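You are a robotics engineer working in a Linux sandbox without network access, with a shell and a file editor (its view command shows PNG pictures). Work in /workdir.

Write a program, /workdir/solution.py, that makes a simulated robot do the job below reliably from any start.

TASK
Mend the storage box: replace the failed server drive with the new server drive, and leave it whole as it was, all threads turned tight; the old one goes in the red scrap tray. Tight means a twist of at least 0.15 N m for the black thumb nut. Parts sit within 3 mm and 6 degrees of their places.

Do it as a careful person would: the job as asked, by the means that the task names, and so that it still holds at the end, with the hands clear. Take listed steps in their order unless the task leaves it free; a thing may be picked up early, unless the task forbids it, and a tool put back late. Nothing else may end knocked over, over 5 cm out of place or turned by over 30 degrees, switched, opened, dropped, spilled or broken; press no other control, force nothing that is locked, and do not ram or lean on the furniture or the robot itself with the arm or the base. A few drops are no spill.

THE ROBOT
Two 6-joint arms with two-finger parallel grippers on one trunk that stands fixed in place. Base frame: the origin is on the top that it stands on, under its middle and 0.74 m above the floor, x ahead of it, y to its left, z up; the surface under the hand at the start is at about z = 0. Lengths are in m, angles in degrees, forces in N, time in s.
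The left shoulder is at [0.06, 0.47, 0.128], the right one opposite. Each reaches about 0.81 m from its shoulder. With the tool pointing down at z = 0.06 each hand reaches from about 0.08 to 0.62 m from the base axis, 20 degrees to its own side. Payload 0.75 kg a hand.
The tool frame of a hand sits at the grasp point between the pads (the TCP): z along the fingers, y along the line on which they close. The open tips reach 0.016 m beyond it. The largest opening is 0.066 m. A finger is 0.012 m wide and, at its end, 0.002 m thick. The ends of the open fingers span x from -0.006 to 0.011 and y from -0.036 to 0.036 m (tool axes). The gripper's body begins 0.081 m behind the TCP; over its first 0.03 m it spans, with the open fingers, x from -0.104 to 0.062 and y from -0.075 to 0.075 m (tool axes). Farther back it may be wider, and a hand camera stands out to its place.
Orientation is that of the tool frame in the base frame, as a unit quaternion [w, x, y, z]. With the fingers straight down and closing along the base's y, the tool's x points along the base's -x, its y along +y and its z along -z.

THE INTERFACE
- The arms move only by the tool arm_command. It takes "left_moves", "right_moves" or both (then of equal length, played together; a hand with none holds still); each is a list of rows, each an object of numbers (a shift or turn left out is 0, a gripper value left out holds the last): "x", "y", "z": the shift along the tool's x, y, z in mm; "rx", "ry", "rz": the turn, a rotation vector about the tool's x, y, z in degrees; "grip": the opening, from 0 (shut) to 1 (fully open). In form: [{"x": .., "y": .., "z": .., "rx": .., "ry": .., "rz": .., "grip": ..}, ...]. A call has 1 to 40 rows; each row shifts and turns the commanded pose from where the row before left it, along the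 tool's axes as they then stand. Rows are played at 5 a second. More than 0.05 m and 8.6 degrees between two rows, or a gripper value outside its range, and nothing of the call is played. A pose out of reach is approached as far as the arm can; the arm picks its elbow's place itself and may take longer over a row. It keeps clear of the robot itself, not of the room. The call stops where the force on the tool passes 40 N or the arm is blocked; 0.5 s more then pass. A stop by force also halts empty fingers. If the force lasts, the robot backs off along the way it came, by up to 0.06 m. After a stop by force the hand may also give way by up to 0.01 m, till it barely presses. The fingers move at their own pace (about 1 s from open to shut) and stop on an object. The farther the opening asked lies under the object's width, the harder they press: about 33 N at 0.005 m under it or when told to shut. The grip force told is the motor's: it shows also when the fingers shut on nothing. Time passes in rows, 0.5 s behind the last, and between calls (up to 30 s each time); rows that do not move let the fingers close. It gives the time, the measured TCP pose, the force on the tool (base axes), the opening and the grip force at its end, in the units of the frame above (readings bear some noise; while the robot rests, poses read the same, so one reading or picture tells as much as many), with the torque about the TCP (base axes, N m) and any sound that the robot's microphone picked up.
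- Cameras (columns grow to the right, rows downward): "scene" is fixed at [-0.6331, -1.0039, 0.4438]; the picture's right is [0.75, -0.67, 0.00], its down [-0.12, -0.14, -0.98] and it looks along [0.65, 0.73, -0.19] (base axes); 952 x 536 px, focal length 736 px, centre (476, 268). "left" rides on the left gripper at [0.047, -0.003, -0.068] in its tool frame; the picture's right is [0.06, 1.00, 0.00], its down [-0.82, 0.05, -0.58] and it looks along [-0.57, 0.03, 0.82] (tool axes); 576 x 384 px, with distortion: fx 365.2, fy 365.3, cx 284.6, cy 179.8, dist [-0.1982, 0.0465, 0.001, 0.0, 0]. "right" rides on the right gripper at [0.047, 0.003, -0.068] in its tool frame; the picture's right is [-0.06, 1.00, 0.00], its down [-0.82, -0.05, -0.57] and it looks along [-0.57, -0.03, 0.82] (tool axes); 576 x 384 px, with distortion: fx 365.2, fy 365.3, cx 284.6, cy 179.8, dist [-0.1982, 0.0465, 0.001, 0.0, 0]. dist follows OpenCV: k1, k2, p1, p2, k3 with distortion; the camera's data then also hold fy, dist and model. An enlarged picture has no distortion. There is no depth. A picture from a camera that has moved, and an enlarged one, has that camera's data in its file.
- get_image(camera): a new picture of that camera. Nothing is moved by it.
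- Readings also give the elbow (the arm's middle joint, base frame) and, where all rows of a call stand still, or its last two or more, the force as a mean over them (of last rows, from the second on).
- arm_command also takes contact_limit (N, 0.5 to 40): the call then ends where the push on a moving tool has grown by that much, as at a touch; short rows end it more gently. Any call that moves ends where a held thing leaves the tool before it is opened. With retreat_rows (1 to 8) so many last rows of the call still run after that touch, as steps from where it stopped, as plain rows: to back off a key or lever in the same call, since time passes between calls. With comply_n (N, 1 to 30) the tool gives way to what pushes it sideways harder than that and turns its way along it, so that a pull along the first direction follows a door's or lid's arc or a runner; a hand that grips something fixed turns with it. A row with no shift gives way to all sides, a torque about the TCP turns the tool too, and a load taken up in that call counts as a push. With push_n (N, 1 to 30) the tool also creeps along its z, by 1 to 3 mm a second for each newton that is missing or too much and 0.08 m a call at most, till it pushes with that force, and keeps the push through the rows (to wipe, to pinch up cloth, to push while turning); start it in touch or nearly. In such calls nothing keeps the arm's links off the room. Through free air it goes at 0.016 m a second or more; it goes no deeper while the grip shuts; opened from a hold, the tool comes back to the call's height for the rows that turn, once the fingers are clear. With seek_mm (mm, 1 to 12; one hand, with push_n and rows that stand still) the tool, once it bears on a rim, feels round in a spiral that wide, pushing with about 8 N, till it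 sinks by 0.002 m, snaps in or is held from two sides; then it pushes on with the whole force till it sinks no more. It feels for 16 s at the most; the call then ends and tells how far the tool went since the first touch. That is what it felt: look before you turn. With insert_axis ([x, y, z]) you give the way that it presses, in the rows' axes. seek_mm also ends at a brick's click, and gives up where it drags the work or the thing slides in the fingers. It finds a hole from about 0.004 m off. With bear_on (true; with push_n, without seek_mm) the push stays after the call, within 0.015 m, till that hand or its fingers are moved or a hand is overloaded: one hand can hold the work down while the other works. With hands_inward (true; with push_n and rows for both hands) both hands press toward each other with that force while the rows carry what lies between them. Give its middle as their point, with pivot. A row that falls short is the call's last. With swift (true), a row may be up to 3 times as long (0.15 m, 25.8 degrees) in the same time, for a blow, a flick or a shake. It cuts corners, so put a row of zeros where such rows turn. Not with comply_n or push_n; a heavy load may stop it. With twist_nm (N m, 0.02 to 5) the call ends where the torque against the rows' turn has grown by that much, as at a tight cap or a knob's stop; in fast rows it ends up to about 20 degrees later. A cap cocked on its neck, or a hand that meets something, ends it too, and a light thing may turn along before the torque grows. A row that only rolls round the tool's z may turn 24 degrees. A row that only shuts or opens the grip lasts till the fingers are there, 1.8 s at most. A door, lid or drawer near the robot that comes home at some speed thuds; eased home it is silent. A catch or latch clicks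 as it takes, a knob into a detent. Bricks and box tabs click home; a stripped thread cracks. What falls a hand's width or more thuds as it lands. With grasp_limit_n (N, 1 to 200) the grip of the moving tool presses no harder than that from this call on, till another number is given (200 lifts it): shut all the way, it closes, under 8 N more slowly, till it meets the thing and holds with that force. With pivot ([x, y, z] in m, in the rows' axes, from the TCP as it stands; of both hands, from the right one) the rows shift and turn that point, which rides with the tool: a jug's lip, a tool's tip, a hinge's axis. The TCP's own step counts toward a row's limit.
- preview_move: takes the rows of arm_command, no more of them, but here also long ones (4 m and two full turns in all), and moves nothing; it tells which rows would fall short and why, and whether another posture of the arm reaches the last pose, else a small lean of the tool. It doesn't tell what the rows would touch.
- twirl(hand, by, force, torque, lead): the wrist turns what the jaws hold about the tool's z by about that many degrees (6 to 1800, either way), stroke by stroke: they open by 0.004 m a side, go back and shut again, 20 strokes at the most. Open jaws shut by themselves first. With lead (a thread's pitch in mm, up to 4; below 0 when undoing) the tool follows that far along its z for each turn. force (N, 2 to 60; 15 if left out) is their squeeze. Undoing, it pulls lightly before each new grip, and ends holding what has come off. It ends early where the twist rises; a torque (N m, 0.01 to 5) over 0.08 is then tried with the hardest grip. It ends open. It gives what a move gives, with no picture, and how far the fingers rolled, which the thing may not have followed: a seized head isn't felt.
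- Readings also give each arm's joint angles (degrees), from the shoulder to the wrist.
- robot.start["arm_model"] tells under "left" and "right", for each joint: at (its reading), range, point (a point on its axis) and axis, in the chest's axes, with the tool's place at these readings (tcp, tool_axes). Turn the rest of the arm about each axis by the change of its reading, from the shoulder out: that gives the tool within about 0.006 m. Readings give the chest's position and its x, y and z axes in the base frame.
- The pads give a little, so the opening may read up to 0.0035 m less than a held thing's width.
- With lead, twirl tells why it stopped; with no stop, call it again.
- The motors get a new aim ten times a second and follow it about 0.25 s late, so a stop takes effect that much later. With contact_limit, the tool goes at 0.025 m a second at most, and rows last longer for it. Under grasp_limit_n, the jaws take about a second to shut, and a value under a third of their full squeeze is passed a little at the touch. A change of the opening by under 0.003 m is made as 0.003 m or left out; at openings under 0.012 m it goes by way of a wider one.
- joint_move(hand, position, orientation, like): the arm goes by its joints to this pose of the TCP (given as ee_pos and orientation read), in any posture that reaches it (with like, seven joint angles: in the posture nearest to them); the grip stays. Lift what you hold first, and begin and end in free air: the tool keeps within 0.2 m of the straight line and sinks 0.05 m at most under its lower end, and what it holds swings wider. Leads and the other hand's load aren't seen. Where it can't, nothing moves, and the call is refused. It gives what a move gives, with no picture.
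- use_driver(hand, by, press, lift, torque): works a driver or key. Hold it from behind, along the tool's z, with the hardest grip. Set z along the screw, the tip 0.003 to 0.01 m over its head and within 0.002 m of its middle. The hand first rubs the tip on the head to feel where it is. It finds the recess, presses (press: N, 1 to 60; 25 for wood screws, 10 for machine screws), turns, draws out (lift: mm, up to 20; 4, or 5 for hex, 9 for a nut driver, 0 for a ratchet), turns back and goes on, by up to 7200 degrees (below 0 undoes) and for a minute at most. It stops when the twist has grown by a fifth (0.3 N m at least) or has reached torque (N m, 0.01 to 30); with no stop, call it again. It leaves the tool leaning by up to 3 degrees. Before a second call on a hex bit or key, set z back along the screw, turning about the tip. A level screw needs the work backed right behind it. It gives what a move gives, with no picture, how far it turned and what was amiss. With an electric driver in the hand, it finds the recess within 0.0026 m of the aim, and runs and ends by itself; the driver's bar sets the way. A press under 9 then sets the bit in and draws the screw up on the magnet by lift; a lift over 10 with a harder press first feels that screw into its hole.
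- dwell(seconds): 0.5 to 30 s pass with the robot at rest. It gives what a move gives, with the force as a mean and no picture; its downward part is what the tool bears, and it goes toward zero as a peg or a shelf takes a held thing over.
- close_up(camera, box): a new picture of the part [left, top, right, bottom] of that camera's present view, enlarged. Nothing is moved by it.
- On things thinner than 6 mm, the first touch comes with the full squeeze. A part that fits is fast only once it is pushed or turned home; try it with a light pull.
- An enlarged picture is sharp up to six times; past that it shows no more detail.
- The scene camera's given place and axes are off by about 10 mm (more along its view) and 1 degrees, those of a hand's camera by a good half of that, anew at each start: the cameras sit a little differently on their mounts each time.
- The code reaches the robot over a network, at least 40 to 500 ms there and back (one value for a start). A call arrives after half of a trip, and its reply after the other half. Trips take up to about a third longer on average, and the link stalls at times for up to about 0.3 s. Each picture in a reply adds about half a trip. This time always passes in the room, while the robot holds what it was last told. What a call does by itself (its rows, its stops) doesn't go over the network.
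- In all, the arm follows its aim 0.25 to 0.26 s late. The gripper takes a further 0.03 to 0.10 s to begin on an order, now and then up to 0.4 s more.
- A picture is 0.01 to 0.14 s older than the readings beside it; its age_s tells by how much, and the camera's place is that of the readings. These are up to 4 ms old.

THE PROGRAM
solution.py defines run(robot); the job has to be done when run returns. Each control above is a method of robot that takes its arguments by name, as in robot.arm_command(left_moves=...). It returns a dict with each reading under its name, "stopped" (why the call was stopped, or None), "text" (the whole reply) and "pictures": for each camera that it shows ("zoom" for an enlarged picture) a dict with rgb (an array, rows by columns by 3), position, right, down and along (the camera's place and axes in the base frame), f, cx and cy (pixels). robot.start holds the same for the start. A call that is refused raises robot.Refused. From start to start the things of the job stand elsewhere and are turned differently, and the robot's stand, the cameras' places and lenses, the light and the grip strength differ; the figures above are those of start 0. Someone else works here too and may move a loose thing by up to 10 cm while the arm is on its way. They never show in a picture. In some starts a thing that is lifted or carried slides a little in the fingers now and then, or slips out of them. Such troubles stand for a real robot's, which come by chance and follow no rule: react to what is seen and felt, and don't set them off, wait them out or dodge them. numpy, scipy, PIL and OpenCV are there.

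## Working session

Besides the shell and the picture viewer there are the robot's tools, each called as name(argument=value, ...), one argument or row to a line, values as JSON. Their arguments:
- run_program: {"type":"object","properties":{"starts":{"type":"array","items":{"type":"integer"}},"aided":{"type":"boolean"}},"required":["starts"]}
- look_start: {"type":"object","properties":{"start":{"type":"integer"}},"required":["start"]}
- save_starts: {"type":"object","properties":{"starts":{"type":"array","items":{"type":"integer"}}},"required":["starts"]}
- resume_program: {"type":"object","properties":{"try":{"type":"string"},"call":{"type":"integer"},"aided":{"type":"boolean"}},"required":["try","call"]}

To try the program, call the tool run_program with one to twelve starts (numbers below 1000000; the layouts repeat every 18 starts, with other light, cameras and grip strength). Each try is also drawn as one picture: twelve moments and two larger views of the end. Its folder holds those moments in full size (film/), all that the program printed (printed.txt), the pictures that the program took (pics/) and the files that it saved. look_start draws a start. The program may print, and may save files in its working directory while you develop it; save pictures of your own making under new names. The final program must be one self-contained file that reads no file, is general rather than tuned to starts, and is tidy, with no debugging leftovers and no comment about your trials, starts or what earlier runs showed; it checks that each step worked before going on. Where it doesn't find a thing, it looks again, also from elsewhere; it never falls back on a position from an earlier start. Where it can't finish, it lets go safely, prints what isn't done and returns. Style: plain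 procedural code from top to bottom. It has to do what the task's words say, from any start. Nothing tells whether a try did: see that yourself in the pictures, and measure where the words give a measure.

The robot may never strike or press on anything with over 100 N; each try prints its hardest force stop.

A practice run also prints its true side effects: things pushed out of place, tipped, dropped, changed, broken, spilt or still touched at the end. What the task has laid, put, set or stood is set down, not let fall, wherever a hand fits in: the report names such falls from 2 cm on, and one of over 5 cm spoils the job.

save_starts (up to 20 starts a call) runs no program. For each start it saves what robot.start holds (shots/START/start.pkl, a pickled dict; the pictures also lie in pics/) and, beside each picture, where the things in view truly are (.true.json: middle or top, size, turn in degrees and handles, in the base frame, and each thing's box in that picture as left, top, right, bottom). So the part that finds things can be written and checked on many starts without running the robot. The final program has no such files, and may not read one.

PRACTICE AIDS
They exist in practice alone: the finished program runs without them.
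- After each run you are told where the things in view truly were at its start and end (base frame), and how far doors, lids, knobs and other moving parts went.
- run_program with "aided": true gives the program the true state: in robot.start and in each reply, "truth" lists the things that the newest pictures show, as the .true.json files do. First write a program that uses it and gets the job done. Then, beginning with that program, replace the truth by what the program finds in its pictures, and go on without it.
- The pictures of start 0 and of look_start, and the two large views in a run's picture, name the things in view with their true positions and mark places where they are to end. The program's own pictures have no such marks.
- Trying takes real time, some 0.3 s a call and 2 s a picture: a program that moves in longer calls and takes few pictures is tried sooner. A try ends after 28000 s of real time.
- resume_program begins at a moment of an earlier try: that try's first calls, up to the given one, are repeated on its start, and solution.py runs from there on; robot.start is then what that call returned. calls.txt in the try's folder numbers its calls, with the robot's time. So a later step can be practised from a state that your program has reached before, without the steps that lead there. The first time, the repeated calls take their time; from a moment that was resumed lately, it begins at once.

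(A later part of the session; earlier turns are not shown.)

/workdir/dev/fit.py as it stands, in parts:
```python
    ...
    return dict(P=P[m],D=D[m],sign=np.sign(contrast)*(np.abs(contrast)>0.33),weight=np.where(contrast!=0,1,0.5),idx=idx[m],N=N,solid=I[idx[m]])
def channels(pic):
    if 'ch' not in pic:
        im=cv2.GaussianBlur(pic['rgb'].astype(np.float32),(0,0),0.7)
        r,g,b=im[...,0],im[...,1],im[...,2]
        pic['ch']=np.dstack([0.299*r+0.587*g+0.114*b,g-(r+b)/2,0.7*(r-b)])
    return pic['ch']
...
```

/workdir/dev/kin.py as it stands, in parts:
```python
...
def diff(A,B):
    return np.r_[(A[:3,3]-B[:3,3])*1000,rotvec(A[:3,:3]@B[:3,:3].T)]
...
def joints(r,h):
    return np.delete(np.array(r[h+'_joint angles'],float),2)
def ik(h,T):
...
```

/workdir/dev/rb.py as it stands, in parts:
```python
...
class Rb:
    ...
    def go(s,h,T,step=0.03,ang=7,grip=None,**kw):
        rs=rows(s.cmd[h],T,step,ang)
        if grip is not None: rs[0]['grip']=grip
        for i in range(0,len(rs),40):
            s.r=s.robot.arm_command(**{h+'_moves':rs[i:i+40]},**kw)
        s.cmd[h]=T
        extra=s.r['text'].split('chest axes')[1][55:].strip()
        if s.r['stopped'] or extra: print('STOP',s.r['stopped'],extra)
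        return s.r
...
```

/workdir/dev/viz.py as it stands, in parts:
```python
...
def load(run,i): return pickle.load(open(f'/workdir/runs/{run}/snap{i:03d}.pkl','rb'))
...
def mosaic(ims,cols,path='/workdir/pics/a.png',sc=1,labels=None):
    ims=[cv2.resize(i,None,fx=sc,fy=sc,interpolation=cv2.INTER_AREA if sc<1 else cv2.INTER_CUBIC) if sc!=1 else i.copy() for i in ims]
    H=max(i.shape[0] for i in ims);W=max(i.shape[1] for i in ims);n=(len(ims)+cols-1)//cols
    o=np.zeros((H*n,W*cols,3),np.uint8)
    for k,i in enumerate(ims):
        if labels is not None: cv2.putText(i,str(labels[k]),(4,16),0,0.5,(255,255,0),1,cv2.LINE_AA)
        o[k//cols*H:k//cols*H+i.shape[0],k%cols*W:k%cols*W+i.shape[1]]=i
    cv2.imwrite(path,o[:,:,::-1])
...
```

```bash
cd /workdir
cd dev; cat > p1_geom.py <<'EOF'
"""Replace the failed drive of the storage box and put the box together again.

The hand cameras do all the finding. Every picture is matched against edge models of the parts, and a
Kalman filter keeps both the places of the parts and the errors of the arms' readings up to date.
Lengths are in metres and angles in degrees; small offsets are six numbers in millimetres and degrees.
"""
import itertools

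import cv2
import numpy as np
from scipy.spatial.transform import Rotation

SIDE = {"left": 1, "right": -1}
OTHER = {"left": "right", "right": "left"}
UPPER_ARM, FOREARM, HAND, ELBOW_BEND = 0.30594, 0.3, 0.1998, 11.31
JOINT_LOW = np.array([-100, -95, 27, -150, 12, -171])
JOINT_HIGH = np.array([100, 66, 165, 150, 122, 171])
ORIGIN = np.zeros(3)

S = {}  # all that the program knows during a run


class Trouble(Exception):
    """A step could not be done."""


# ---------------------------------------------------------------- geometry

def rot(vector):
    return cv2.Rodrigues(np.radians(np.asarray(vector, float)))[0]


def rotvec(R):
    return Rotation.from_matrix(R).as_rotvec(degrees=True)


def frame(place=ORIGIN, R=None):
    T = np.eye(4)
    T[:3, 3] = place
    if R is not None:
        T[:3, :3] = R
    return T


def flat(x, y, yaw, z=0.0):
    return frame([x, y, z], rot([0, 0, yaw]))


def inv(T):
    return frame(-T[:3, :3].T @ T[:3, 3], T[:3, :3].T)


def apply(T, points):
    return np.asarray(points, float) @ T[:3, :3].T + T[:3, 3]


def unit(v):
    return v / (np.linalg.norm(v, axis=-1, keepdims=True) + 1e-12)


def heading(T):
    return np.degrees(np.arctan2(T[1, 0], T[0, 0]))


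def raised(T, height):
    return frame([0, 0, height]) @ T


def gap(A, B):
    """How far A lies from B, in base axes."""
    return np.r_[(A[:3, 3] - B[:3, 3]) * 1000, rotvec(A[:3, :3] @ B[:3, :3].T)]


def nudge(x, centre=ORIGIN):
    """The small motion x, turning about centre."""
    R = rot(x[3:])
    return frame(centre - R @ centre + np.asarray(x[:3]) / 1000, R)


def offset(A, B, centre=ORIGIN):
    """The nudge that takes A to B, in A's axes."""
    M = inv(A) @ B
    return np.r_[(apply(M, centre) - centre) * 1000, rotvec(M[:3, :3])]


def between(A, B, share):
    turn = rotvec(A[:3, :3].T @ B[:3, :3])
    return frame(A[:3, 3] + share * (B[:3, 3] - A[:3, 3]), A[:3, :3] @ rot(share * turn))


def downward(place, yaw, lean=0.0):
    """A tool pose with the camera looking toward yaw; lean swings the wrist back to the camera's side."""
    return frame(place, rot([0, 0, yaw]) @ rot([0, -lean, 0]) @ np.diag([-1, 1, -1]))


def shoulder(hand):
    return np.array([0.06, 0.47 * SIDE[hand], 0.128])


def forward(hand, q):
    s = SIDE[hand]
    R = rot([0, 0, -s * q[0]])
    p = shoulder(hand) + R @ rot([0, q[1] + ELBOW_BEND, 0]) @ [0, 0, UPPER_ARM]
    R = R @ rot([0, q[1] + q[2], 0])
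    p = p + R @ [0, 0, FOREARM]
    R = R @ rot([0, 0, -s * q[3]]) @ rot([0, q[4], 0]) @ rot([0, 0, -s * q[5]])
    return frame(p + R @ [0, 0, HAND], R)


def inverse(hand, T):
    """Joint angles, elbow up, for a tool pose; the arm is stretched toward a pose that is too far."""
    s = SIDE[hand]
    w = T[:3, 3] - HAND * T[:3, 2] - shoulder(hand)
    d = np.clip(np.linalg.norm(w), 0.05, UPPER_ARM + FOREARM - 1e-5)
    base = -s * np.degrees(np.arctan2(w[1], w[0]))
    slope = np.degrees(np.arctan2(np.hypot(w[0], w[1]), w[2]))
    upper = slope - np.degrees(np.arccos((UPPER_ARM**2 + d * d - FOREARM**2) / (2 * UPPER_ARM * d)))
    fore = slope + np.degrees(np.arccos((FOREARM**2 + d * d - UPPER_ARM**2) / (2 * FOREARM * d)))
    M = (rot([0, 0, -s * base]) @ rot([0, fore, 0])).T @ T[:3, :3]
    wrist = np.degrees([-s * np.arctan2(M[1, 2], M[0, 2]), np.arccos(np.clip(M[2, 2], -1, 1)),
                        -s * np.arctan2(M[2, 1], -M[2, 0])])
    return np.r_[base, upper - ELBOW_BEND, fore - upper + ELBOW_BEND, wrist]


def joint_jacobian(hand, q):
    T = forward(hand, q)
    return np.array([gap(forward(hand, q + e), T) * 100 for e in np.eye(6) * 0.01]).T

EOF
cat > p3_see.py <<'EOF'

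# ---------------------------------------------------------------- matching models to pictures

def project(pic, points):
    x, y = points[..., 0] / points[..., 2], points[..., 1] / points[..., 2]
    if pic.get("dist") is not None:
        k1, k2, p1, p2 = pic["dist"][:4]
        r2 = x * x + y * y
        g = 1 + k1 * r2 + k2 * r2 * r2
        x, y = x * g + 2 * p1 * x * y + p2 * (r2 + 2 * x * x), y * g + p1 * (r2 + 2 * y * y) + 2 * p2 * x * y
    return np.stack([pic["f"] * x + pic["cx"], pic.get("fy", pic["f"]) * y + pic["cy"]], -1)


def in_view(pic, points, border=3):
    """The pixels of points given in camera axes, and which of them the picture shows."""
    ahead = (points[..., 2] > 0.02) & (np.hypot(points[..., 0], points[..., 1]) < 1.3 * points[..., 2])
    u = project(pic, np.where(ahead[..., None], points, [0, 0, 1.0]))
    size = np.array(pic["rgb"].shape[1::-1])
    seen = ahead & (u > border).all(-1) & (u < size - 1 - border).all(-1)
    u = np.clip(u, 0, size - 1)
    if "hidden" in pic:
        seen &= pic["hidden"][u[..., 1].astype(int), u[..., 0].astype(int)] == 0
    return u, seen


def cast(solids, eye, rays):
    """Where rays from eye first meet the solids, with the tone and the face that they meet."""
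    reach, tone, face = np.full(len(rays), np.inf), np.full(len(rays), TABLE), np.full(len(rays), -1)
    rays = np.where(np.abs(rays) < 1e-9, 1e-9, rays)
    for kind, g, shade in solids:
        if kind == "box":
            a, b = (g[:3] - eye) / rays, (g[3:] - eye) / rays
            near = np.minimum(a, b)
            enter, leave, side = near.max(1), np.maximum(a, b).min(1), near.argmax(1)
        else:
            e = eye[:2] - g[:2]
            square, along = rays[:, 0]**2 + rays[:, 1]**2, rays[:, :2] @ e
            root = along * along - square * (e @ e - g[2]**2)
            half = np.sqrt(np.maximum(root, 0))
            a, b = (g[3] - eye[2]) / rays[:, 2], (g[4] - eye[2]) / rays[:, 2]
            cap, wall = np.minimum(a, b), (-along - half) / square
            enter, side = np.maximum(cap, wall), np.where(cap > wall, 2, 3)
            leave = np.where(root > 0, np.minimum(np.maximum(a, b), (half - along) / square), -np.inf)
        hit = (enter < leave) & (enter > 0) & (enter < reach)
        reach[hit], tone[hit], face[hit] = enter[hit], shade, side[hit]
    return reach, tone, face


def outline(solids, eye, focal):
    """Points about five pixels apart along all edges of the solids, and their directions."""
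    points, ways = [], []

    def count(middle, length, least):
        return int(np.clip(length * focal / max(np.linalg.norm(middle - eye), 0.04) / 5, least, 150))

    def add_line(p, q):
        n = count((p + q) / 2, np.linalg.norm(q - p), 1)
        points.append(p + np.outer((np.arange(n) + 0.5) / n, q - p))
        ways.append(np.tile(unit(q - p), (n, 1)))

    for kind, g, _ in solids:
        if kind == "box":
            for a, i, j in itertools.product(range(3), (0, 3), (0, 3)):
                p = g[:3].copy()
                p[a - 1], p[a - 2] = g[(a - 1) % 3 + i], g[(a - 2) % 3 + j]
                add_line(p, p + np.eye(3)[a] * (g[a + 3] - g[a]))
            continue
        for z in g[3:] if kind == "cylinder" else g[4:]:
            t = np.linspace(0, 2 * np.pi, count(np.r_[g[:2], z], 8 * g[2], 10), endpoint=False)
            points.append(np.c_[g[0] + g[2] * np.cos(t), g[1] + g[2] * np.sin(t), 0 * t + z])
            ways.append(np.c_[-np.sin(t), np.cos(t), 0 * t])
        if kind == "cylinder":
            e = eye[:2] - g[:2]
            for s in (1, -1):
                t = np.arctan2(e[1], e[0]) + s * np.arccos(min(1, g[2] / np.linalg.norm(e)))
                flank = g[:2] + g[2] * np.array([np.cos(t), np.sin(t)])
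                add_line(np.r_[flank, g[3]], np.r_[flank, g[4]])
    return np.vstack(points), np.vstack(ways)


def pixels(pic, T, points, ways):
    """The pixels of edge points, and the directions across the edges."""
    u = project(pic, apply(T, points))
    t = unit(project(pic, apply(T, points + 1e-4 * ways)) - u)
    return u, np.c_[-t[:, 1], t[:, 0]]


def visible_edges(pic, solids, T, others):
    """The edge points that should show, with the sense of their contrast and their weight."""
    eye = inv(T)[:3, 3]
    points, ways = outline(solids, eye, pic["f"])
    seen = in_view(pic, apply(T, points))[1]
    points, ways = points[seen], ways[seen]
    Q = apply(T, points)
    across = np.c_[pixels(pic, T, points, ways)[1], 0 * Q[:, 0]] * Q[:, 2:] * 1.2 / pic["f"]
    rays = np.vstack([Q, Q - across, Q + across])
    reach, tone, face = cast(solids, eye, rays @ T[:3, :3])
    for more, pose in others:
        reach2, tone2, face2 = cast(more, inv(pose)[:3, 3], rays @ pose[:3, :3])
        hit = reach2 < reach
        reach[hit], tone[hit], face[hit] = reach2[hit], tone2[hit], face2[hit] + 10
    depth = (np.minimum(reach, 99).reshape(3, -1) - 1) * np.linalg.norm(Q, axis=1)
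    contrast, face = np.diff(tone.reshape(3, -1)[1:], axis=0)[0], face.reshape(3, -1)
    keep = (depth[0] > -0.0003) & ((contrast != 0) | (face[1] != face[2]) | (np.abs(depth[1] - depth[2]) > 0.004))
    contrast = contrast[keep]
    return points[keep], ways[keep], np.sign(contrast) * (np.abs(contrast) > 0.33), np.where(contrast != 0, 1, 0.4)


def edge_strength(pic, u, normals, sense, reach):
    """The strength of an edge at each half pixel along the normals."""
    if "channels" not in pic:
        r, g, b = cv2.split(cv2.GaussianBlur(pic["rgb"].astype(np.float32), (0, 0), 0.7))
        pic["channels"] = np.dstack([0.299 * r + 0.587 * g + 0.114 * b, g - (r + b) / 2, 0.7 * (r - b)])
    steps = np.arange(-reach - 1, reach + 1.01, 0.5)
    profile = 0
    for along in (-1.5, 0, 1.5):
        start = u + along * np.c_[normals[:, 1], -normals[:, 0]]
        xy = (start[:, None] + steps[None, :, None] * normals[:, None]).astype(np.float32)
        profile = profile + cv2.remap(pic["channels"], xy, None, cv2.INTER_CUBIC, borderMode=cv2.BORDER_REPLICATE) / 3
    slope = profile[:, 2:] - profile[:, :-2]
    return steps[1:-1], np.linalg.norm(slope, axis=2) * (slope[..., 0] * sense[:, None] >= 0)


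def edge_candidates(pic, u, normals, sense, reach):
    """The places and the worth of the four strongest edges along each normal."""
    steps, strength = edge_strength(pic, u, normals, sense, reach)
    a, b, c = strength[:, :-2], strength[:, 1:-1], strength[:, 2:]
    peak = np.where((b > a) & (b >= c) & (b > 2.5), b, 0)
    place = steps[1:-1] + 0.25 * (a - c) / np.minimum(a - 2 * b + c, -1e-6)
    best = np.argsort(-peak, axis=1)[:, :4]
    peak, place = np.take_along_axis(peak, best, 1), np.take_along_axis(place, best, 1)
    return np.where(peak > 0, place, 0), peak**2 / (peak**2 + 64)


def edge_jacobian(pic, T, points, normals, centre):
    u = project(pic, apply(T, points))
    moved = [project(pic, apply(T @ nudge(e, centre), points)) for e in np.eye(6) * 1e-3]
    return u, ((np.array(moved) - u) * normals).sum(2).T * 1e3


def coarse_match(pic, edges, T, centre, doubt):
    """Of many poses that the doubt allows, the one whose edges best meet those of the picture."""
    points, ways, sense, weight = edges
    u, normals = pixels(pic, T, points, ways)
    J = edge_jacobian(pic, T, points, normals, centre)[1] @ np.linalg.cholesky(doubt)
    _, spread, axes = np.linalg.svd(J / np.sqrt(len(J)), full_matrices=False)
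    reach = int(min(4 * np.linalg.norm(spread) + 4, 90))
    steps, strength = edge_strength(pic, u, normals, sense, reach)
    strength = (strength**2 / (strength**2 + 150)).astype(np.float32)
    rng, rows = np.random.default_rng(0), np.arange(len(u))
    best, scatter = np.zeros((1, 6)), np.full(6, 1.3)
    for blur in np.geomspace(max(spread[0] / 4, 1.5), 1.2, 4):
        smooth = cv2.GaussianBlur(strength, (int(blur * 6) * 2 + 1, 1), blur * 2) * weight[:, None]
        tries = np.vstack([best, best[rng.integers(len(best), size=2500)] + rng.normal(size=(2500, 6)) * scatter @ axes])
        column = np.clip(np.round((tries @ J.T - steps[0]) * 2).astype(int), 0, len(steps) - 1)
        worth = smooth[rows, column].sum(1) * (1 - 0.004 * (tries**2).sum(1))
        best, scatter = tries[np.argsort(-worth)[:25]], np.minimum(0.8, 1.2 * blur / (spread + 1e-6))
    return T @ nudge(np.linalg.cholesky(doubt) @ best[0], centre)


def match(pic, edges_at, expected, centre, doubt):
    """Fit a model's edges to a picture, starting from its expected pose in camera axes."""
    T, prior = expected, np.linalg.inv(doubt)
    edges = edges_at(T)
    if len(edges[0]) < 12:
        return None
    T = coarse_match(pic, edges, T, centre, doubt)
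    for reach, width in ((8, 2.5), (4, 1.3), (3, 0.7)):
        points, ways, sense, weight = edges_at(T)
        if len(points) < 12:
            return None
        start, normals = pixels(pic, T, points, ways)
        places, worth = edge_candidates(pic, start, normals, sense, reach)
        for _ in range(5):
            u, J = edge_jacobian(pic, T, points, normals, centre)
            miss = places - ((u - start) * normals).sum(1)[:, None]
            chance = worth * np.exp(-0.5 * (miss / width)**2)
            share = chance / (chance.sum(1, keepdims=True) + 0.15) * weight[:, None] / (6 * width**2)
            info, pull = (J.T * share.sum(1)) @ J, J.T @ (share * miss).sum(1)
            step = np.linalg.solve(info + prior, pull - prior @ offset(expected, T, centre))
            last, T = T, T @ nudge(step, centre)
    good = chance.max(1) > 0.15
    return {"pose": last, "info": info, "pull": pull, "score": (good * weight).sum() / weight.sum(),
            "count": (good * weight).sum(), "pixels": u, "good": good}


def finger_edges(pic, T, width):
    points, ways, sense = [], [], []
    for s in (1, -1):
        corners = FINGER * [1, s, 1] + [0, s * width / 2, 0]
        for p, q, shares in zip(corners, corners[1:], ((0.3, 0.95, 30), (0.2, 0.8, 8), (0.05, 0.95, 40))):
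            points.append(p + np.outer(np.linspace(*shares), q - p))
            ways.append(np.tile(unit(q - p), (shares[2], 1)))
            sense.append(np.full(shares[2], s))
    points, ways, sense = np.vstack(points), np.vstack(ways), np.concatenate(sense)
    seen = in_view({k: v for k, v in pic.items() if k != "hidden"}, apply(T, points))[1]
    return points[seen], ways[seen], sense[seen], np.ones(seen.sum())


def finger_mask(pic, T, width):
    mask = np.zeros(pic["rgb"].shape[:2], np.uint8)
    corners = np.vstack([FINGER, KNUCKLE, FINGER[:1]])
    rim = np.vstack([np.linspace(p, q, 12) for p, q in zip(corners, corners[1:])])
    for s in (1, -1):
        Q = apply(T, rim * [1, s, 1] + [0, s * width / 2, 0])
        Q[:, 2] = np.maximum(Q[:, 2], np.hypot(Q[:, 0], Q[:, 1]) / 1.5)
        cv2.fillPoly(mask, [np.round(project(pic, Q)).astype(np.int32)], 1)
    grow = 2 * int(pic["f"] / 73) + 1
    return cv2.dilate(mask, np.ones((grow, grow), np.uint8))

EOF
cat > p4_filter.py <<'EOF'

# ---------------------------------------------------------------- the filter
# Its blocks: for each arm the joints' offsets, their slack, their sag and the camera's mounting;
# for each part a nudge of its pose, which is given relative to its owner (a part, a hand or the table).

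def add_block(name, spread, mean=0.0):
    """Start a block of the filter afresh."""
    if name not in S["block"]:
        S["block"][name] = np.arange(len(S["x"]), len(S["x"]) + 6)
        S["x"], S["P"] = np.pad(S["x"], (0, 6)), np.pad(S["P"], (0, 6))
    k = S["block"][name]
    S["P"][k], S["P"][:, k], S["x"][k] = 0, 0, mean
    loosen(name, spread)


def loosen(name, spread):
    k = S["block"][name]
    S["P"][k, k] += np.square(spread)


def value(name):
    return S["x"][S["block"][name]]


def put(name, pose, spread, owner=None):
    """Enter a part at a pose relative to its owner."""
    add_block(name, spread)
    S["parts"][name] = {"pose": pose, "owner": owner}


def joint_error(hand, q):
    lever = np.sin(np.radians([0, q[1] + ELBOW_BEND, q[1] + q[2], 0, q[1] + q[2] + q[4], 0]))
    return value(hand + " offset") + value(hand + " slack") + value(hand + " sag") * lever


def where(name):
    """The believed pose of a part, of a hand, or of a hand's camera, in the base frame."""
    if name is None:
        return np.eye(4)
    if name in SIDE:
        q = S[name]["q"]
        return forward(name, q + joint_error(name, q))
    if name.endswith(" camera"):
        hand = name.split()[0]
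        return where(hand) @ S[hand]["mount"] @ nudge(value(name))
    part = S["parts"][name]
    return where(part["owner"]) @ part["pose"] @ nudge(value(name))


def blocks_of(name):
    if name is None:
        return set()
    if name in SIDE:
        return {name + " offset", name + " slack", name + " sag"}
    return {name} | blocks_of(name.split()[0] if name.endswith(" camera") else S["parts"][name]["owner"])


def relative(base, name, centre=ORIGIN):
    """The pose of name in base's axes, and its derivative by the filter's state."""
    T = inv(where(base)) @ where(name)
    J = np.zeros((6, len(S["x"])))
    for block in blocks_of(base) ^ blocks_of(name):
        for k in S["block"][block]:
            S["x"][k] += 1e-3
            J[:, k] = offset(T, inv(where(base)) @ where(name), centre) * 1e3
            S["x"][k] -= 1e-3
    return T, J


def absorb(base, name, centre, pose, info, pull=np.zeros(6)):
    """Take in a measurement of name in base's axes: a pose, its information and the fit's remaining pull."""
    before, P = S["x"].copy(), S["P"]
    for _ in range(3):
        T, J = relative(base, name, centre)
        gain = P @ J.T @ np.linalg.inv(np.eye(6) + info @ J @ P @ J.T)
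        S["x"] = before + gain @ (pull + info @ (offset(T, pose, centre) + J @ (S["x"] - before)))
    P = P - gain @ info @ J @ P
    S["P"] = (P + P.T) / 2


def hand_to(name, owner, spread):
    """Give a part another owner, where it stands."""
    T, J = relative(owner, name)
    k = S["block"][name]
    change = np.eye(len(S["x"]))
    change[k] = J
    S["P"], S["x"][k] = change @ S["P"] @ change.T, 0
    S["parts"][name] = {"pose": T, "owner": owner}
    loosen(name, spread)


def picture(hand, box=None):
    if box is None:
        pic = dict(S["robot"].get_image(camera=hand)["pictures"][hand])
    else:
        pic = dict(S["robot"].close_up(camera=hand, box=[int(b) for b in box])["pictures"]["zoom"])
    pic["hand"] = hand
    pic["hidden"] = finger_mask(pic, inv(where(hand + " camera")) @ where(hand), S[hand]["width"])
    return pic


def measure(pic, name, edges_at, centre, least):
    """Match a model and, if the picture bears it out, let the filter learn from it."""
    camera = pic["hand"] + " camera"
    T, J = relative(camera, name, centre)
    found = match(pic, edges_at, T, centre, 1.5 * J @ S["P"] @ J.T + np.diag(FIT_FLOOR**2 * 4))
    if found is None or found["score"] < least:
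        return None
    soften = np.linalg.inv(np.eye(6) + found["info"] @ np.diag(FIT_FLOOR**2))
    absorb(camera, name, centre, found["pose"], soften @ found["info"], soften @ found["pull"])
    return found


def see_fingers(pic):
    hand = pic["hand"]
    found = measure(pic, hand, lambda T: finger_edges(pic, T, S[hand]["width"]), ORIGIN, 0.6)
    pic["hidden"] = finger_mask(pic, inv(where(hand + " camera")) @ where(hand), S[hand]["width"])
    return found


def see(pic, name, along=(), least=0.55):
    """Find a part in a picture; the parts named in along count as fixed to it."""
    eye = inv(where(pic["hand"] + " camera"))
    solids = list(MODEL[name])
    for part in along:
        solids += shifted(MODEL[part], inv(where(name)) @ where(part))
    others = [(MODEL[n], eye @ where(n)) for n in S["parts"] if n != name and n not in along]
    points = visible_edges(pic, solids, eye @ where(name), others)[0]
    if len(points) < 12:
        return None
    return measure(pic, name, lambda T: visible_edges(pic, solids, T, others), points.mean(0), least)

EOF
cat > p2_model.py <<'EOF'

# ---------------------------------------------------------------- models of the parts, in millimetres
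# The box's frame: x along it, to the right for one who faces its front; y to its back; z up from the table.

BLACK, DARK, MIDDLE, TABLE, LIGHT = 0.0, 0.1, 0.45, 0.6, 0.9
FINGER = np.array([[15.1, 26.3, -28], [8.6, -0.23, 15], [-2.7, 0.33, 16.4], [-16.7, 3.43, -33]]) / 1000
KNUCKLE = np.array([[-24, 5, -58], [-10, 60, -60], [22, 60, -50], [22, 45, -28]]) / 1000
FIT_FLOOR = np.array([0.15, 0.15, 0.15, 0.08, 0.08, 0.08])
ROD = 0.09


def box(x0, x1, y0, y1, z0, z1, tone):
    return "box", np.array([min(x0, x1), min(y0, y1), z0, max(x0, x1), max(y0, y1), z1]) / 1000, tone


def cylinder(x, y, radius, z0, z1, tone):
    return "cylinder", np.array([x, y, radius, z0, z1]) / 1000, tone


def disc(x, y, radius, z, tone):
    return "disc", np.array([x, y, radius, z - 0.02, z + 0.02]) / 1000, tone


def shifted(solids, T):
    """The solids of a part that sits squarely at T."""
    moved = []
    for kind, g, tone in solids:
        if kind == "box":
            corners = apply(frame(T[:3, 3], np.round(T[:3, :3])), g.reshape(2, 3))
            moved.append((kind, np.r_[corners.min(0), corners.max(0)], tone))
        else:
            moved.append((kind, np.r_[apply(T, [g[0], g[1], 0])[:2], g[2], g[3:] + T[2, 3]], tone))
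    return moved


NUT = [cylinder(0, 0, 11.9, 0, 15, DARK), disc(0, 0, 2.6, 15, BLACK)]
MODEL = {
    "chassis": [box(-110, 110, -51.5, 51.5, 0, 68, DARK)] + [cylinder(90 * s, 0, 2.5, 68, 157, LIGHT) for s in (1, -1)],
    "hood": [box(-110, 110, -52, 52, 0, 83, LIGHT), box(-36, 36, -7, 7, 100, 112, DARK)]
            + [box(24 * s, 36 * s, -6.5, 6.5, 83, 100, DARK) for s in (1, -1)],
    "left nut": NUT,
    "right nut": NUT,
}
SEAT = {"hood": frame([0, 0, 0.068]), "left nut": frame([-ROD, 0, 0.151]), "right nut": frame([ROD, 0, 0.151])}

EOF
cat > p5_move.py <<'EOF'

# ---------------------------------------------------------------- moving the arms
# A joint only follows once its aim leads it by its dead band. For each arm the program keeps the joint
# readings q, the lead that the aim has at present, and the bands, which it learns on the way.

def read_pose(reply, hand):
    w, x, y, z = reply[hand + "_orientation"]
    return frame(reply[hand + "_ee_pos"], Rotation.from_quat([x, y, z, w]).as_matrix())


def take_reply(reply):
    """Note the readings of a reply; the rounded joint angles are refined with the tool's pose."""
    S["reply"] = reply
    for hand in SIDE:
        arm = S[hand]
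        q = np.delete(np.array(reply[hand + "_joint angles"], float), 2)
        J = joint_jacobian(hand, q)
        q = q + np.linalg.solve(J.T @ J + 2 * np.eye(6), J.T @ gap(read_pose(reply, hand), forward(hand, q)))
        travel = np.abs(q - arm.get("q", q))
        moved = S["block"][hand + " slack"][travel > 0.12]
        S["P"][moved], S["P"][:, moved], S["x"][moved] = 0, 0, 0
        loosen(hand + " slack", SLACK * (travel > 0.12))
        loosen(hand + " offset", 0.06 * SLACK * np.sqrt(travel.max()))
        arm.update(q=q, width=reply[hand + "_gripper_width"])
    return reply


def begin(robot):
    S.clear()
    S.update(robot=robot, x=np.zeros(0), P=np.zeros((0, 0)), block={}, parts={})
    for hand in SIDE:
        pic = robot.start["pictures"][hand]
        axes = Rotation.from_matrix(np.array([pic["right"], pic["down"], pic["along"]]).T).as_matrix()
        S[hand] = {"mount": inv(read_pose(robot.start, hand)) @ frame(pic["position"], axes), "lead": np.zeros(6),
                   "band": np.array([0.33, 0.5, 0.42, 0.18, 0.1, 0.36]), "doubt": np.array([np.diag([0.16, 0.01])] * 6)}
        add_block(hand + " offset", [1, 0.6, 0.8, 2.2, 2.2, 3])
        add_block(hand + " slack", SLACK)
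        add_block(hand + " sag", [0, 0.2, 0.4, 0, 0.2, 0], [0, 0.1, 0.4, 0, 0.1, 0])
        add_block(hand + " camera", [2, 2, 5.5, 0.6, 0.6, 0.6])
    take_reply(robot.start)


def readings_for(hand, T):
    """The joint readings at which the tool truly stands at T."""
    q = inverse(hand, T)
    return q - joint_error(hand, q)


def margin(hand, T):
    """By how many degrees a pose keeps off the nearest limit of a joint."""
    q = readings_for(hand, T)
    return min((q - JOINT_LOW).min(), (JOINT_HIGH - q).min())


def rows_through(hand, aims):
    poses = [forward(hand, q) for q in aims]
    return [dict(zip(("x", "y", "z", "rx", "ry", "rz"), offset(A, B).tolist())) for A, B in zip(poses, poses[1:])]


def play(hand, path, opening=None, **options):
    """Run through a list of joint readings, leading each joint by its band; tells why it stopped, if it did."""
    arm = S[hand]
    aims, goal, way = [arm["q"] + arm["lead"]], arm["q"], np.zeros(6)
    for q in path:
        moves = np.abs(q - goal) > 0.03
        way, goal = np.where(moves, np.sign(q - goal), way), np.where(moves, q, goal)
        aims.append(goal + arm["band"] * way)
    aims += [aims[-1], goal]
    rows = rows_through(hand, aims)
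    if opening is not None:
        rows[0]["grip"] = opening / FULL_OPENING
    distance = np.abs(goal - arm["q"]).max()
    stopped = take_reply(S["robot"].arm_command(**{hand + "_moves": rows}, **options))["stopped"]
    if stopped:
        forget_lead(hand)
        return stopped
    arm["lead"] = goal - arm["q"]
    for j in range(6):
        doubt = arm["doubt"][j]
        doubt += np.diag([0.001 + (0.015 * distance)**2, 0.00002 + (0.001 * distance)**2])
        if way[j]:
            sense = np.array([1, way[j]])
            gain = doubt @ sense / (sense @ doubt @ sense + 0.14**2)
            doubt -= np.outer(gain, sense @ doubt)
            bias, wider = gain * (goal[j] - arm["q"][j])
            arm["lead"][j] -= bias
            arm["band"][j] = np.clip(arm["band"][j] + wider, 0.03, 1.2)
    return None


def forget_lead(hand):
    S[hand]["lead"] = np.zeros(6)
    S[hand]["doubt"][:, 0, 0] += 0.1


def line(hand, T, step=20.0, **options):
    """Move the tool along a straight line, step millimetres a row."""
    A = where(hand)
    way = gap(T, A)
    n = int(np.clip(np.ceil(max(np.linalg.norm(way[:3]) / step, np.linalg.norm(way[3:]) / 6)), 1, 35))
    shares = np.arange(1, n + 1) / n
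    if n > 1:
        shares = np.r_[0.3 / n, shares[:-1], 1 - 0.3 / n, 1]
    return play(hand, [readings_for(hand, between(A, T, s)) for s in shares], **options)


def swing(hand, T, opening=None):
    """Move through free air by the joints."""
    start, goal = S[hand]["q"], readings_for(hand, T)
    fine = np.linspace(start, goal, 41)
    poses = [forward(hand, q) for q in fine]
    steps = np.array([np.linalg.norm(gap(A, B).reshape(2, 3), axis=1) for A, B in zip(poses, poses[1:])])
    n = int(np.ceil(40 * (steps / [28, 6.5]).max())) + 1
    path = [start + (goal - start) * s for s in np.r_[0.3, np.arange(1, n), n - 0.3, n] / n]
    for part in np.array_split(path, len(path) // 36 + 1):
        stopped = play(hand, part, opening)
        if stopped:
            raise Trouble("the %s arm was stopped on its way: %s" % (hand, stopped))


def settle(hand, goal, limits, point=ORIGIN, tries=8):
    """Bring a point of the tool within limits (base axes) of where the tool pose goal() has it."""
    arm = S[hand]
    for attempt in range(tries + 1):
        now = where(hand) @ frame(point)
        miss = gap(goal() @ frame(point), now) / limits
        if np.abs(miss).max() < 1 or attempt == tries:
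            return np.abs(miss).max()
        J = joint_jacobian(hand, arm["q"])
        J[:3] += np.cross(np.radians(J[3:].T), (now[:3, 3] - where(hand)[:3, 3]) * 1000).T
        J /= np.asarray(limits, float)[:, None]
        best = (np.inf, None)
        for used in itertools.product((0, 1), repeat=6):
            A = J * used
            step = np.linalg.solve(A.T @ A + 0.05 * np.eye(6), A.T @ miss)
            cost = np.sum((miss - A @ step)**2) + np.sum((0.1 * A)**2)
            if any(used) and cost < best[0]:
                best = (cost, step)
        play(hand, [arm["q"] + best[1]])


def set_grip(hand, opening, **options):
    rows = [{"grip": opening / FULL_OPENING}]
    take_reply(S["robot"].arm_command(**{hand + "_moves": rows}, **options))
    return S[hand]["width"]

EOF
cat >> p2_model.py <<'EOF'
SLACK = np.array([0.04, 0.03, 0.04, 0.1, 0.07, 0.1])
FULL_OPENING = 0.066
EOF
cat > core.py <<'EOF'
# development loader: all pN files in one namespace, plus logging and checkpoints
import glob as _g, pickle, os, sys, time, copy
for _f in sorted(_g.glob('/workdir/dev/p[0-9]_*.py')): exec(compile(open(_f).read(),_f,'exec'))
exec(compile(open('/workdir/dev/devaid.py').read(),'devaid.py','exec'))
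EOF
cat > devaid.py <<'EOF'
np.set_printoptions(precision=2,suppress=True,linewidth=170)
DEV=dict(n=0,calls=0,truth={},base='')
class Spy:
    def __init__(s,r): s.r=r; s.start=r.start; s.Refused=r.Refused; note_truth(r.start)
    def __getattr__(s,k):
        f=getattr(s.r,k)
        def g(**kw):
            r=f(**kw); DEV['calls']+=1; note_truth(r)
            if 'time' in r:
                DEV['time']=r['time']
                extra=r['text'].split('chest axes')[1].split('\n',1)[1:]
                if extra: print('   [%d %s] %s'%(DEV['calls'],k,extra[0].replace('\n',' | ')[:330]))
            return r
        return g
def note_truth(r):
    if r.get('truth'): DEV['truth']=r['truth']
def state(): return copy.deepcopy({k:v for k,v in S.items() if k not in('robot','reply')})
def checkpoint(tag):
    take_reply(S['robot'].dwell(seconds=0.5))
    pickle.dump((state(),dict(DEV)),open('ck_%d.pkl'%DEV['calls'],'wb')); print('CHECKPOINT',tag,'call',DEV['calls'],'time',DEV['time'])
def restore(robot,run,call):
    st,dv=pickle.load(open('/workdir/runs/%s/ck_%d.pkl'%(run,call),'rb')); S.clear(); S.update(st); DEV.update(dv); DEV['n']=0; DEV['calls']=0
    S['robot']=Spy(robot); take_reply(robot.start)
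_picture=picture
def picture(hand,box=None):
    pic=_picture(hand,box); DEV['n']+=1; pic['n']=DEV['n']
    p={k:v for k,v in pic.items() if k not in('rgb','hidden')}; p['png']=cv2.imencode('.png',pic['rgb'])[1]
    pickle.dump((p,state(),DEV['truth']),open('pic%03d.pkl'%DEV['n'],'wb')); return pic
def loadpic(run,n,keep_state=False):
    p,st,tr=pickle.load(open('/workdir/runs/%s/pic%03d.pkl'%(run,n),'rb')); p['rgb']=cv2.imdecode(p.pop('png'),1)
    if not keep_state: S.clear(); S.update(st); DEV['truth']=tr
    p['hidden']=finger_mask(p,inv(where(p['hand']+' camera'))@where(p['hand']),st[p['hand']]['width']); return p
_match=match
def match(*a):
    DEV['last']=f=_match(*a); return f
_measure=measure
def measure(pic,name,edges_at,centre,least):
    T=inv(where(pic['hand']+' camera'))@where(name); r=_measure(pic,name,edges_at,centre,least); f=DEV['last']
    if f is None: print('   pic',pic.get('n'),name,'no edges')
    else:
        print('   pic',pic.get('n'),pic['hand'],name,'score %.2f n %d'%(f['score'],f['count']),offset(T,f['pose'],centre),'' if r else 'REJECTED')
        pic.setdefault('fits',[]).append(f)
        if 'robot' in S: cv2.imwrite('fit%03d.jpg'%pic['n'],overlay(pic)[:,:,::-1])
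    return r
def overlay(pic,sc=1,g=1):
    im=cv2.resize((255*(pic['rgb']/255.)**g).astype(np.uint8),None,fx=sc,fy=sc,interpolation=cv2.INTER_CUBIC)
    for f in pic.get('fits',[]):
        for u,ok in zip(f['pixels'],f['good']):
            cv2.circle(im,tuple(int(a) for a in np.round(((u+.5)*sc-.5)*4)),3,(0,255,0) if ok else (255,0,255),-1,cv2.LINE_AA,2)
    return im
def truth(name):
    return [t for t in DEV['truth'] if name in t['name']]
def print_truth():
    for t in DEV['truth']: print('   T',{k:v for k,v in t.items() if k!='box'})
def spread(name):
    k=S['block'][name]; return np.sqrt(S['P'][k,k])
def aim(hand,target,yaw,lean,dist,row=-0.12):
    T=downward(ORIGIN,yaw,lean); T[:3,3]=np.array(target)-apply(T@S[hand]['mount'],[0,row*dist,dist]); return T
EOF
cd ..; cat > solution.py <<'EOF'
import sys; sys.path.insert(0,'/workdir/dev')
from core import *
def run(robot):
    begin(Spy(robot))
    t=truth('chassis')[0]
    put('chassis',flat(t['centre'][0]+0.01,t['centre'][1]-0.01,t['yaw']+3),[15,15,0.5,0.1,0.1,5])
    for n in ('hood','left nut','right nut'): put(n,SEAT[n],[.3,.3,.2,.1,.1,.2],'chassis')
    for h,s in SIDE.items(): swing(h,downward([0.28,0.42*s,0.3],0))
    c=apply(where('chassis'),[0,0,0.13])
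    for h,s in SIDE.items():
        for w in (0.03,0.066):
            set_grip(h,w); see_fingers(picture(h))
        for yaw,lean,d in ((10,0,0.23),(60,25,0.3),(100,25,0.3),(160,5,0.23)):
            T=aim(h,c,-s*yaw,lean,d); print(h,T[:3,3],margin(h,T)); swing(h,T)
            see(picture(h),'chassis',('hood','left nut','right nut'))
        swing(h,downward([0.28,0.42*s,0.3],-s*30))
        for k in ('offset','sag','camera'): print(h,k,value(h+' '+k),spread(h+' '+k))
    print(where('chassis')[:3,3]*1000,heading(where('chassis')),t)
    checkpoint('calibrated')
    for h,s in SIDE.items():
        n=h+' nut'
        G=lambda z=0:downward(apply(where(n),[0,0,0.0185+z]),-s*70)
        swing(h,G(0.05),0.045); line(h,G(0.025)); settle(h,lambda:G(0.025),[1,1,2,.5,.5,2])
        see(picture(h),'chassis',('hood','left nut','right nut'))
        line(h,G(),8); print(settle(h,G,[.7,.7,.8,.5,.5,2]),gap(where(h),G()))
        picture(h); checkpoint('at nut')
        r=take_reply(S['robot'].twirl(hand=h,by=-1800,lead=-1.0)); forget_lead(h); print(r['text'].split('chest axes')[0][-1:],gap(where(h),G()),S[h]['width'],r[h+'_joint angles'])
        picture(h); print_truth(); checkpoint('twirled')
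        break
EOF
```

```text
(no output)
```

run_program(
  starts=[0],
  aided=true,
)

```text
start 0: the program ran to its end; ended at 148 s after 40 calls; force stops 0; side effects: wj nas hood is still touched; picture: runs/011_start0/film.png
truly, at the start (base frame, m): storage box chassis middle [0.154, 0.017, 0.079], turned -76.0 degrees; storage box hood middle [0.154, 0.017, 0.125], turned -76.0 degrees; new server drive middle [0.158, -0.245, 0.054], turned -90.0 degrees; black thumb nut middle [0.132, 0.105, 0.158], turned -76.0 degrees; black thumb nut middle [0.176, -0.07, 0.158], turned -76.0 degrees; red scrap tray middle [0.193, 0.245, 0.018], turned -90.0 degrees; leaflet middle [0.457, -0.28, 0.133], turned -93.0 degrees
truly, at the end (base frame, m): storage box chassis middle [0.154, 0.017, 0.079], turned -76.0 degrees; storage box hood middle [0.154, 0.017, 0.125], turned -76.0 degrees; new server drive middle [0.158, -0.245, 0.054], turned -90.0 degrees; black thumb nut middle [0.132, 0.105, 0.159], turned 170.0 degrees; black thumb nut middle [0.176, -0.07, 0.158], turned -76.0 degrees; red scrap tray middle [0.193, 0.245, 0.018], turned -90.0 degrees; leaflet middle [0.457, -0.28, 0.133], turned -93.0 degrees
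 n 146 [-0.32 -0.03  1.13  0.28 -0.08  0.02] 
right [ 0.1  -0.    0.27] 13.41861119530246
   pic 9 right chassis score 0.89 n 305 [ 8.35 -5.53 -4.74 -0.5  -2.39  3.73] 
right [ 0.07 -0.14  0.27] 3.338490479071069
   pic 10 right chassis score 0.89 n 320 [ 0.11 -1.09 -0.45  0.13  0.06 -0.12] 
right [ 0.19 -0.16  0.27] 42.241379966488665
   pic 11 right chassis score 0.85 n 272 [-1.24  0.43  3.6   0.02  0.48 -0.02] 
right [ 0.23 -0.02  0.26] 11.534695929388135
   pic 12 right chassis score 0.80 n 283 [-0.06  0.49  0.48  0.12 -0.01 -0.07] 
right offset [ 0.06 -0.1  -0.55 -0.22 -1.39  4.19] [0.13 0.16 0.41 0.13 0.18 0.23]
right sag [0.   0.07 0.26 0.   0.07 0.  ] [0.   0.1  0.36 0.   0.17 0.  ]
right camera [ 3.24  5.62 -7.47 -0.4   0.08  0.02] [0.25 0.2  0.22 0.1  0.12 0.09]
[159.11  17.33   0.03] -75.78043882076967 {'name': 'storage box chassis', 'centre': [0.154, 0.017, 0.079], 'size': [0.22, 0.104, 0.157], 'yaw': -76.0, 'tilt': 0, 'foot_top_z': [0.0, 0.157]}
CHECKPOINT calibrated call 29 time 68.7
   pic 13 left chassis score 0.67 n 301 [ 0.29 -0.58  0.18 -0.02 -0.07 -0.06] 
0.967290585559317 [ 0.43 -0.68  0.67 -0.18  0.07 -0.01]
CHECKPOINT at nut call 37 time 82.4
   [38 twirl] fingers rolled: -204.0 | strokes: 4

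 [ 1.83 -2.48 -2.11 -0.49 -0.02 22.35] 0.066 [77.7, 3.6, 0.0, 97.0, 0.6, 79.8, 28.7]
   T {'name': 'storage box chassis', 'centre': [0.154, 0.017, 0.079], 'size': [0.22, 0.104, 0.157], 'yaw': -76.0, 'tilt': 0, 'foot_top_z': [0.0, 0.157]}
   T {'name': 'storage box hood', 'centre': [0.154, 0.017, 0.125], 'size': [0.22, 0.104, 0.112], 'yaw': -76.0, 'tilt': 0, 'foot_top_z': [0.068, 0.181]}
   T {'name': 'new server drive', 'centre': [0.158, -0.245, 0.054], 'size': [0.015, 0.07, 0.1], 'yaw': -90.0, 'tilt': 0, 'foot_top_z': [0.004, 0.104]}
   T {'name': 'black thumb nut', 'centre': [0.132, 0.105, 0.159], 'size': [0.024, 0.024, 0.015], 'yaw': 170.0, 'tilt': 0, 'foot_top_z': [0.151, 0.166]}
   T {'name': 'black thumb nut', 'centre': [0.176, -0.07, 0.158], 'size': [0.024, 0.024, 0.015], 'yaw': -76.0, 'tilt': 0, 'foot_top_z': [0.151, 0.166]}
   T {'name': 'scrap tray', 'top': [0.193, 0.245, 0.004], 'size': [0.13, 0.16], 'yaw': -90.0}
   T {'name': 'red scrap tray', 'centre': [0.193, 0.245, 0.018], 'size': [0.14, 0.17, 0.035], 'yaw': -90.0, 'tilt': 0, 'foot_top_z': [0.0, 0.035]}
   T {'name': 'leaflet', 'centre': [0.457, -0.28, 0.133], 'size': [0.42, 0.193, 0.265], 'yaw': -93.0, 'tilt': 0, 'foot_top_z': [0.0, 0.265]}
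CHECKPOINT twirled call 40 time 147.8
```

```bash
cd /workdir; head -14 runs/011_start0/printed.txt; cd dev; cat > sh.py <<'EOF'
# usage: sh.py run n1,n2,... [cols] [scale] [gamma]   (fit overlays if n has an f suffix)
import sys
from core import *
from viz import mosaic
run=sys.argv[1]; L=sys.argv[2].split(','); cols=int(sys.argv[3]) if len(sys.argv)>3 else 3; sc=float(sys.argv[4]) if len(sys.argv)>4 else 1; g=float(sys.argv[5]) if len(sys.argv)>5 else 1
ims=[]
for n in L:
    if n.endswith('f'): im=cv2.imread('/workdir/runs/%s/fit%03d.jpg'%(run,int(n[:-1])))[:,:,::-1]
    elif n.endswith('m'): im=cv2.imread(sorted(__import__('glob').glob('/workdir/runs/%s/film/*'%run))[int(n[:-1])])[:,:,::-1]; im=cv2.resize(im,(576,int(576*im.shape[0]/im.shape[1])))
    else: im=loadpic(run,int(n))['rgb']
    ims.append((255*(im/255.)**g).astype(np.uint8))
mosaic(ims,cols,sc=sc,labels=L)
EOF
python3 sh.py 011_start0 13f,14,15 3 1 0.8
```

```text
   pic 1 left left score 0.86 n 134 [ 2.69 -1.68 -1.98  0.61  0.21  0.23] 
   pic 2 left left score 0.99 n 155 [-0.17 -0.11  0.57 -0.6  -0.25 -0.51] 
left [0.1  0.02 0.27] 15.249643349665362
   pic 3 left chassis score 0.85 n 361 [-20.01  -0.28  -0.27   0.22   1.63  -4.1 ] 
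left [0.07 0.15 0.27] 3.3762557027587974
   pic 4 left chassis score 0.84 n 324 [-0.3  -0.18  0.85  0.44 -0.2   0.21] 
left [0.19 0.18 0.27] 44.08421637692431
   pic 5 left chassis score 0.79 n 314 [ 2.47 -0.03  2.11 -0.36 -0.68  0.3 ] 
left [0.23 0.04 0.26] 14.320021242402234
   pic 6 left chassis score 0.86 n 344 [ 1.29 -1.29 -0.06 -0.43 -0.25  0.06] 
left offset [-0.13  0.25 -0.35 -0.53 -1.07  1.6 ] [0.87 0.18 0.41 0.13 0.18 0.21]
left sag [0.   0.01 0.29 0.   0.01 0.  ] [0.   0.11 0.36 0.   0.18 0.  ]
left camera [ 2.18  1.81  2.61  0.38 -0.42  0.19] [0.22 0.18 0.19 0.09 0.11 0.09]
   pic 7 right right score 0.89 n 139 [ 1.41 -3.26  8.61 -0.19  0.68 -0.03] 
```

View /workdir/pics/a.png

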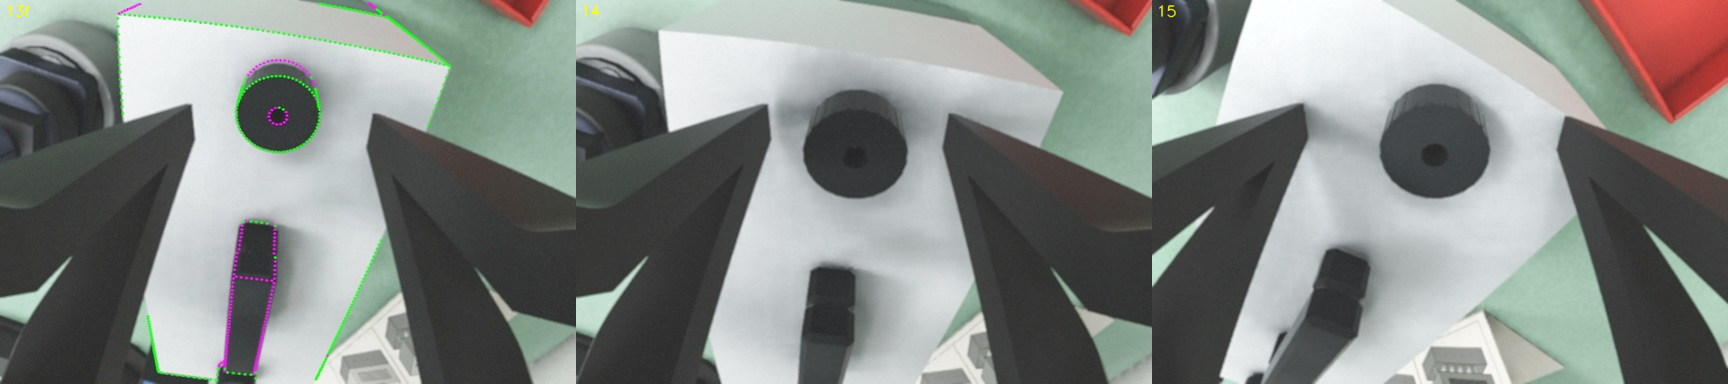

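```bash
cd /workdir; cat > solution.py <<'EOF'
import sys; sys.path.insert(0,'/workdir/dev')
from core import *
def roll(hand,turn,before=(),after=(),**options):
    n=int(np.ceil(abs(turn)/22)); rows=list(before)+[{'rz':turn/n}]*n+list(after)
    r=take_reply(S['robot'].arm_command(**{hand+'_moves':rows},**options)); return r
def run(robot):
    restore(robot,'011_start0',37)
    h='left'; n='left nut'; s=1
    c=apply(where(n),[0,0,0.0195]); z=0
    for k in range(12):
        roll(h,(S[h]['q'][5]*s+150),before=[{'grip':0.55}] if k else [])
        G=lambda:downward(c+[0,0,z],heading(where(h))+180)
        print('settle',settle(h,G,[.8,.8,1,.6,.6,5]),gap(where(h),G()))
        set_grip(h,0); a=where(h); print('grip',S[h]['width'],S['reply'][h+'_finger_force'],gap(a,G()),S['reply'][h+'_contact_force'])
        r=roll(h,-300); b=where(h); print('rolled',gap(b,a),r[h+'_contact_force'],r[h+'_torque'],[(t['centre'],t['yaw'],t['tilt']) for t in truth('nut')][0])
        z+=b[2,3]-a[2,3]
        line(h,raised(b,0.004)); e=gap(where(h),b); print('pull',e,S['reply'][h+'_contact_force'],S[h]['width'])
        if e[2]>2.5: break
        line(h,b)
    line(h,raised(where(h),0.02)); picture(h); print_truth(); checkpoint('nut off')
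EOF
```

```text
(no output)
```

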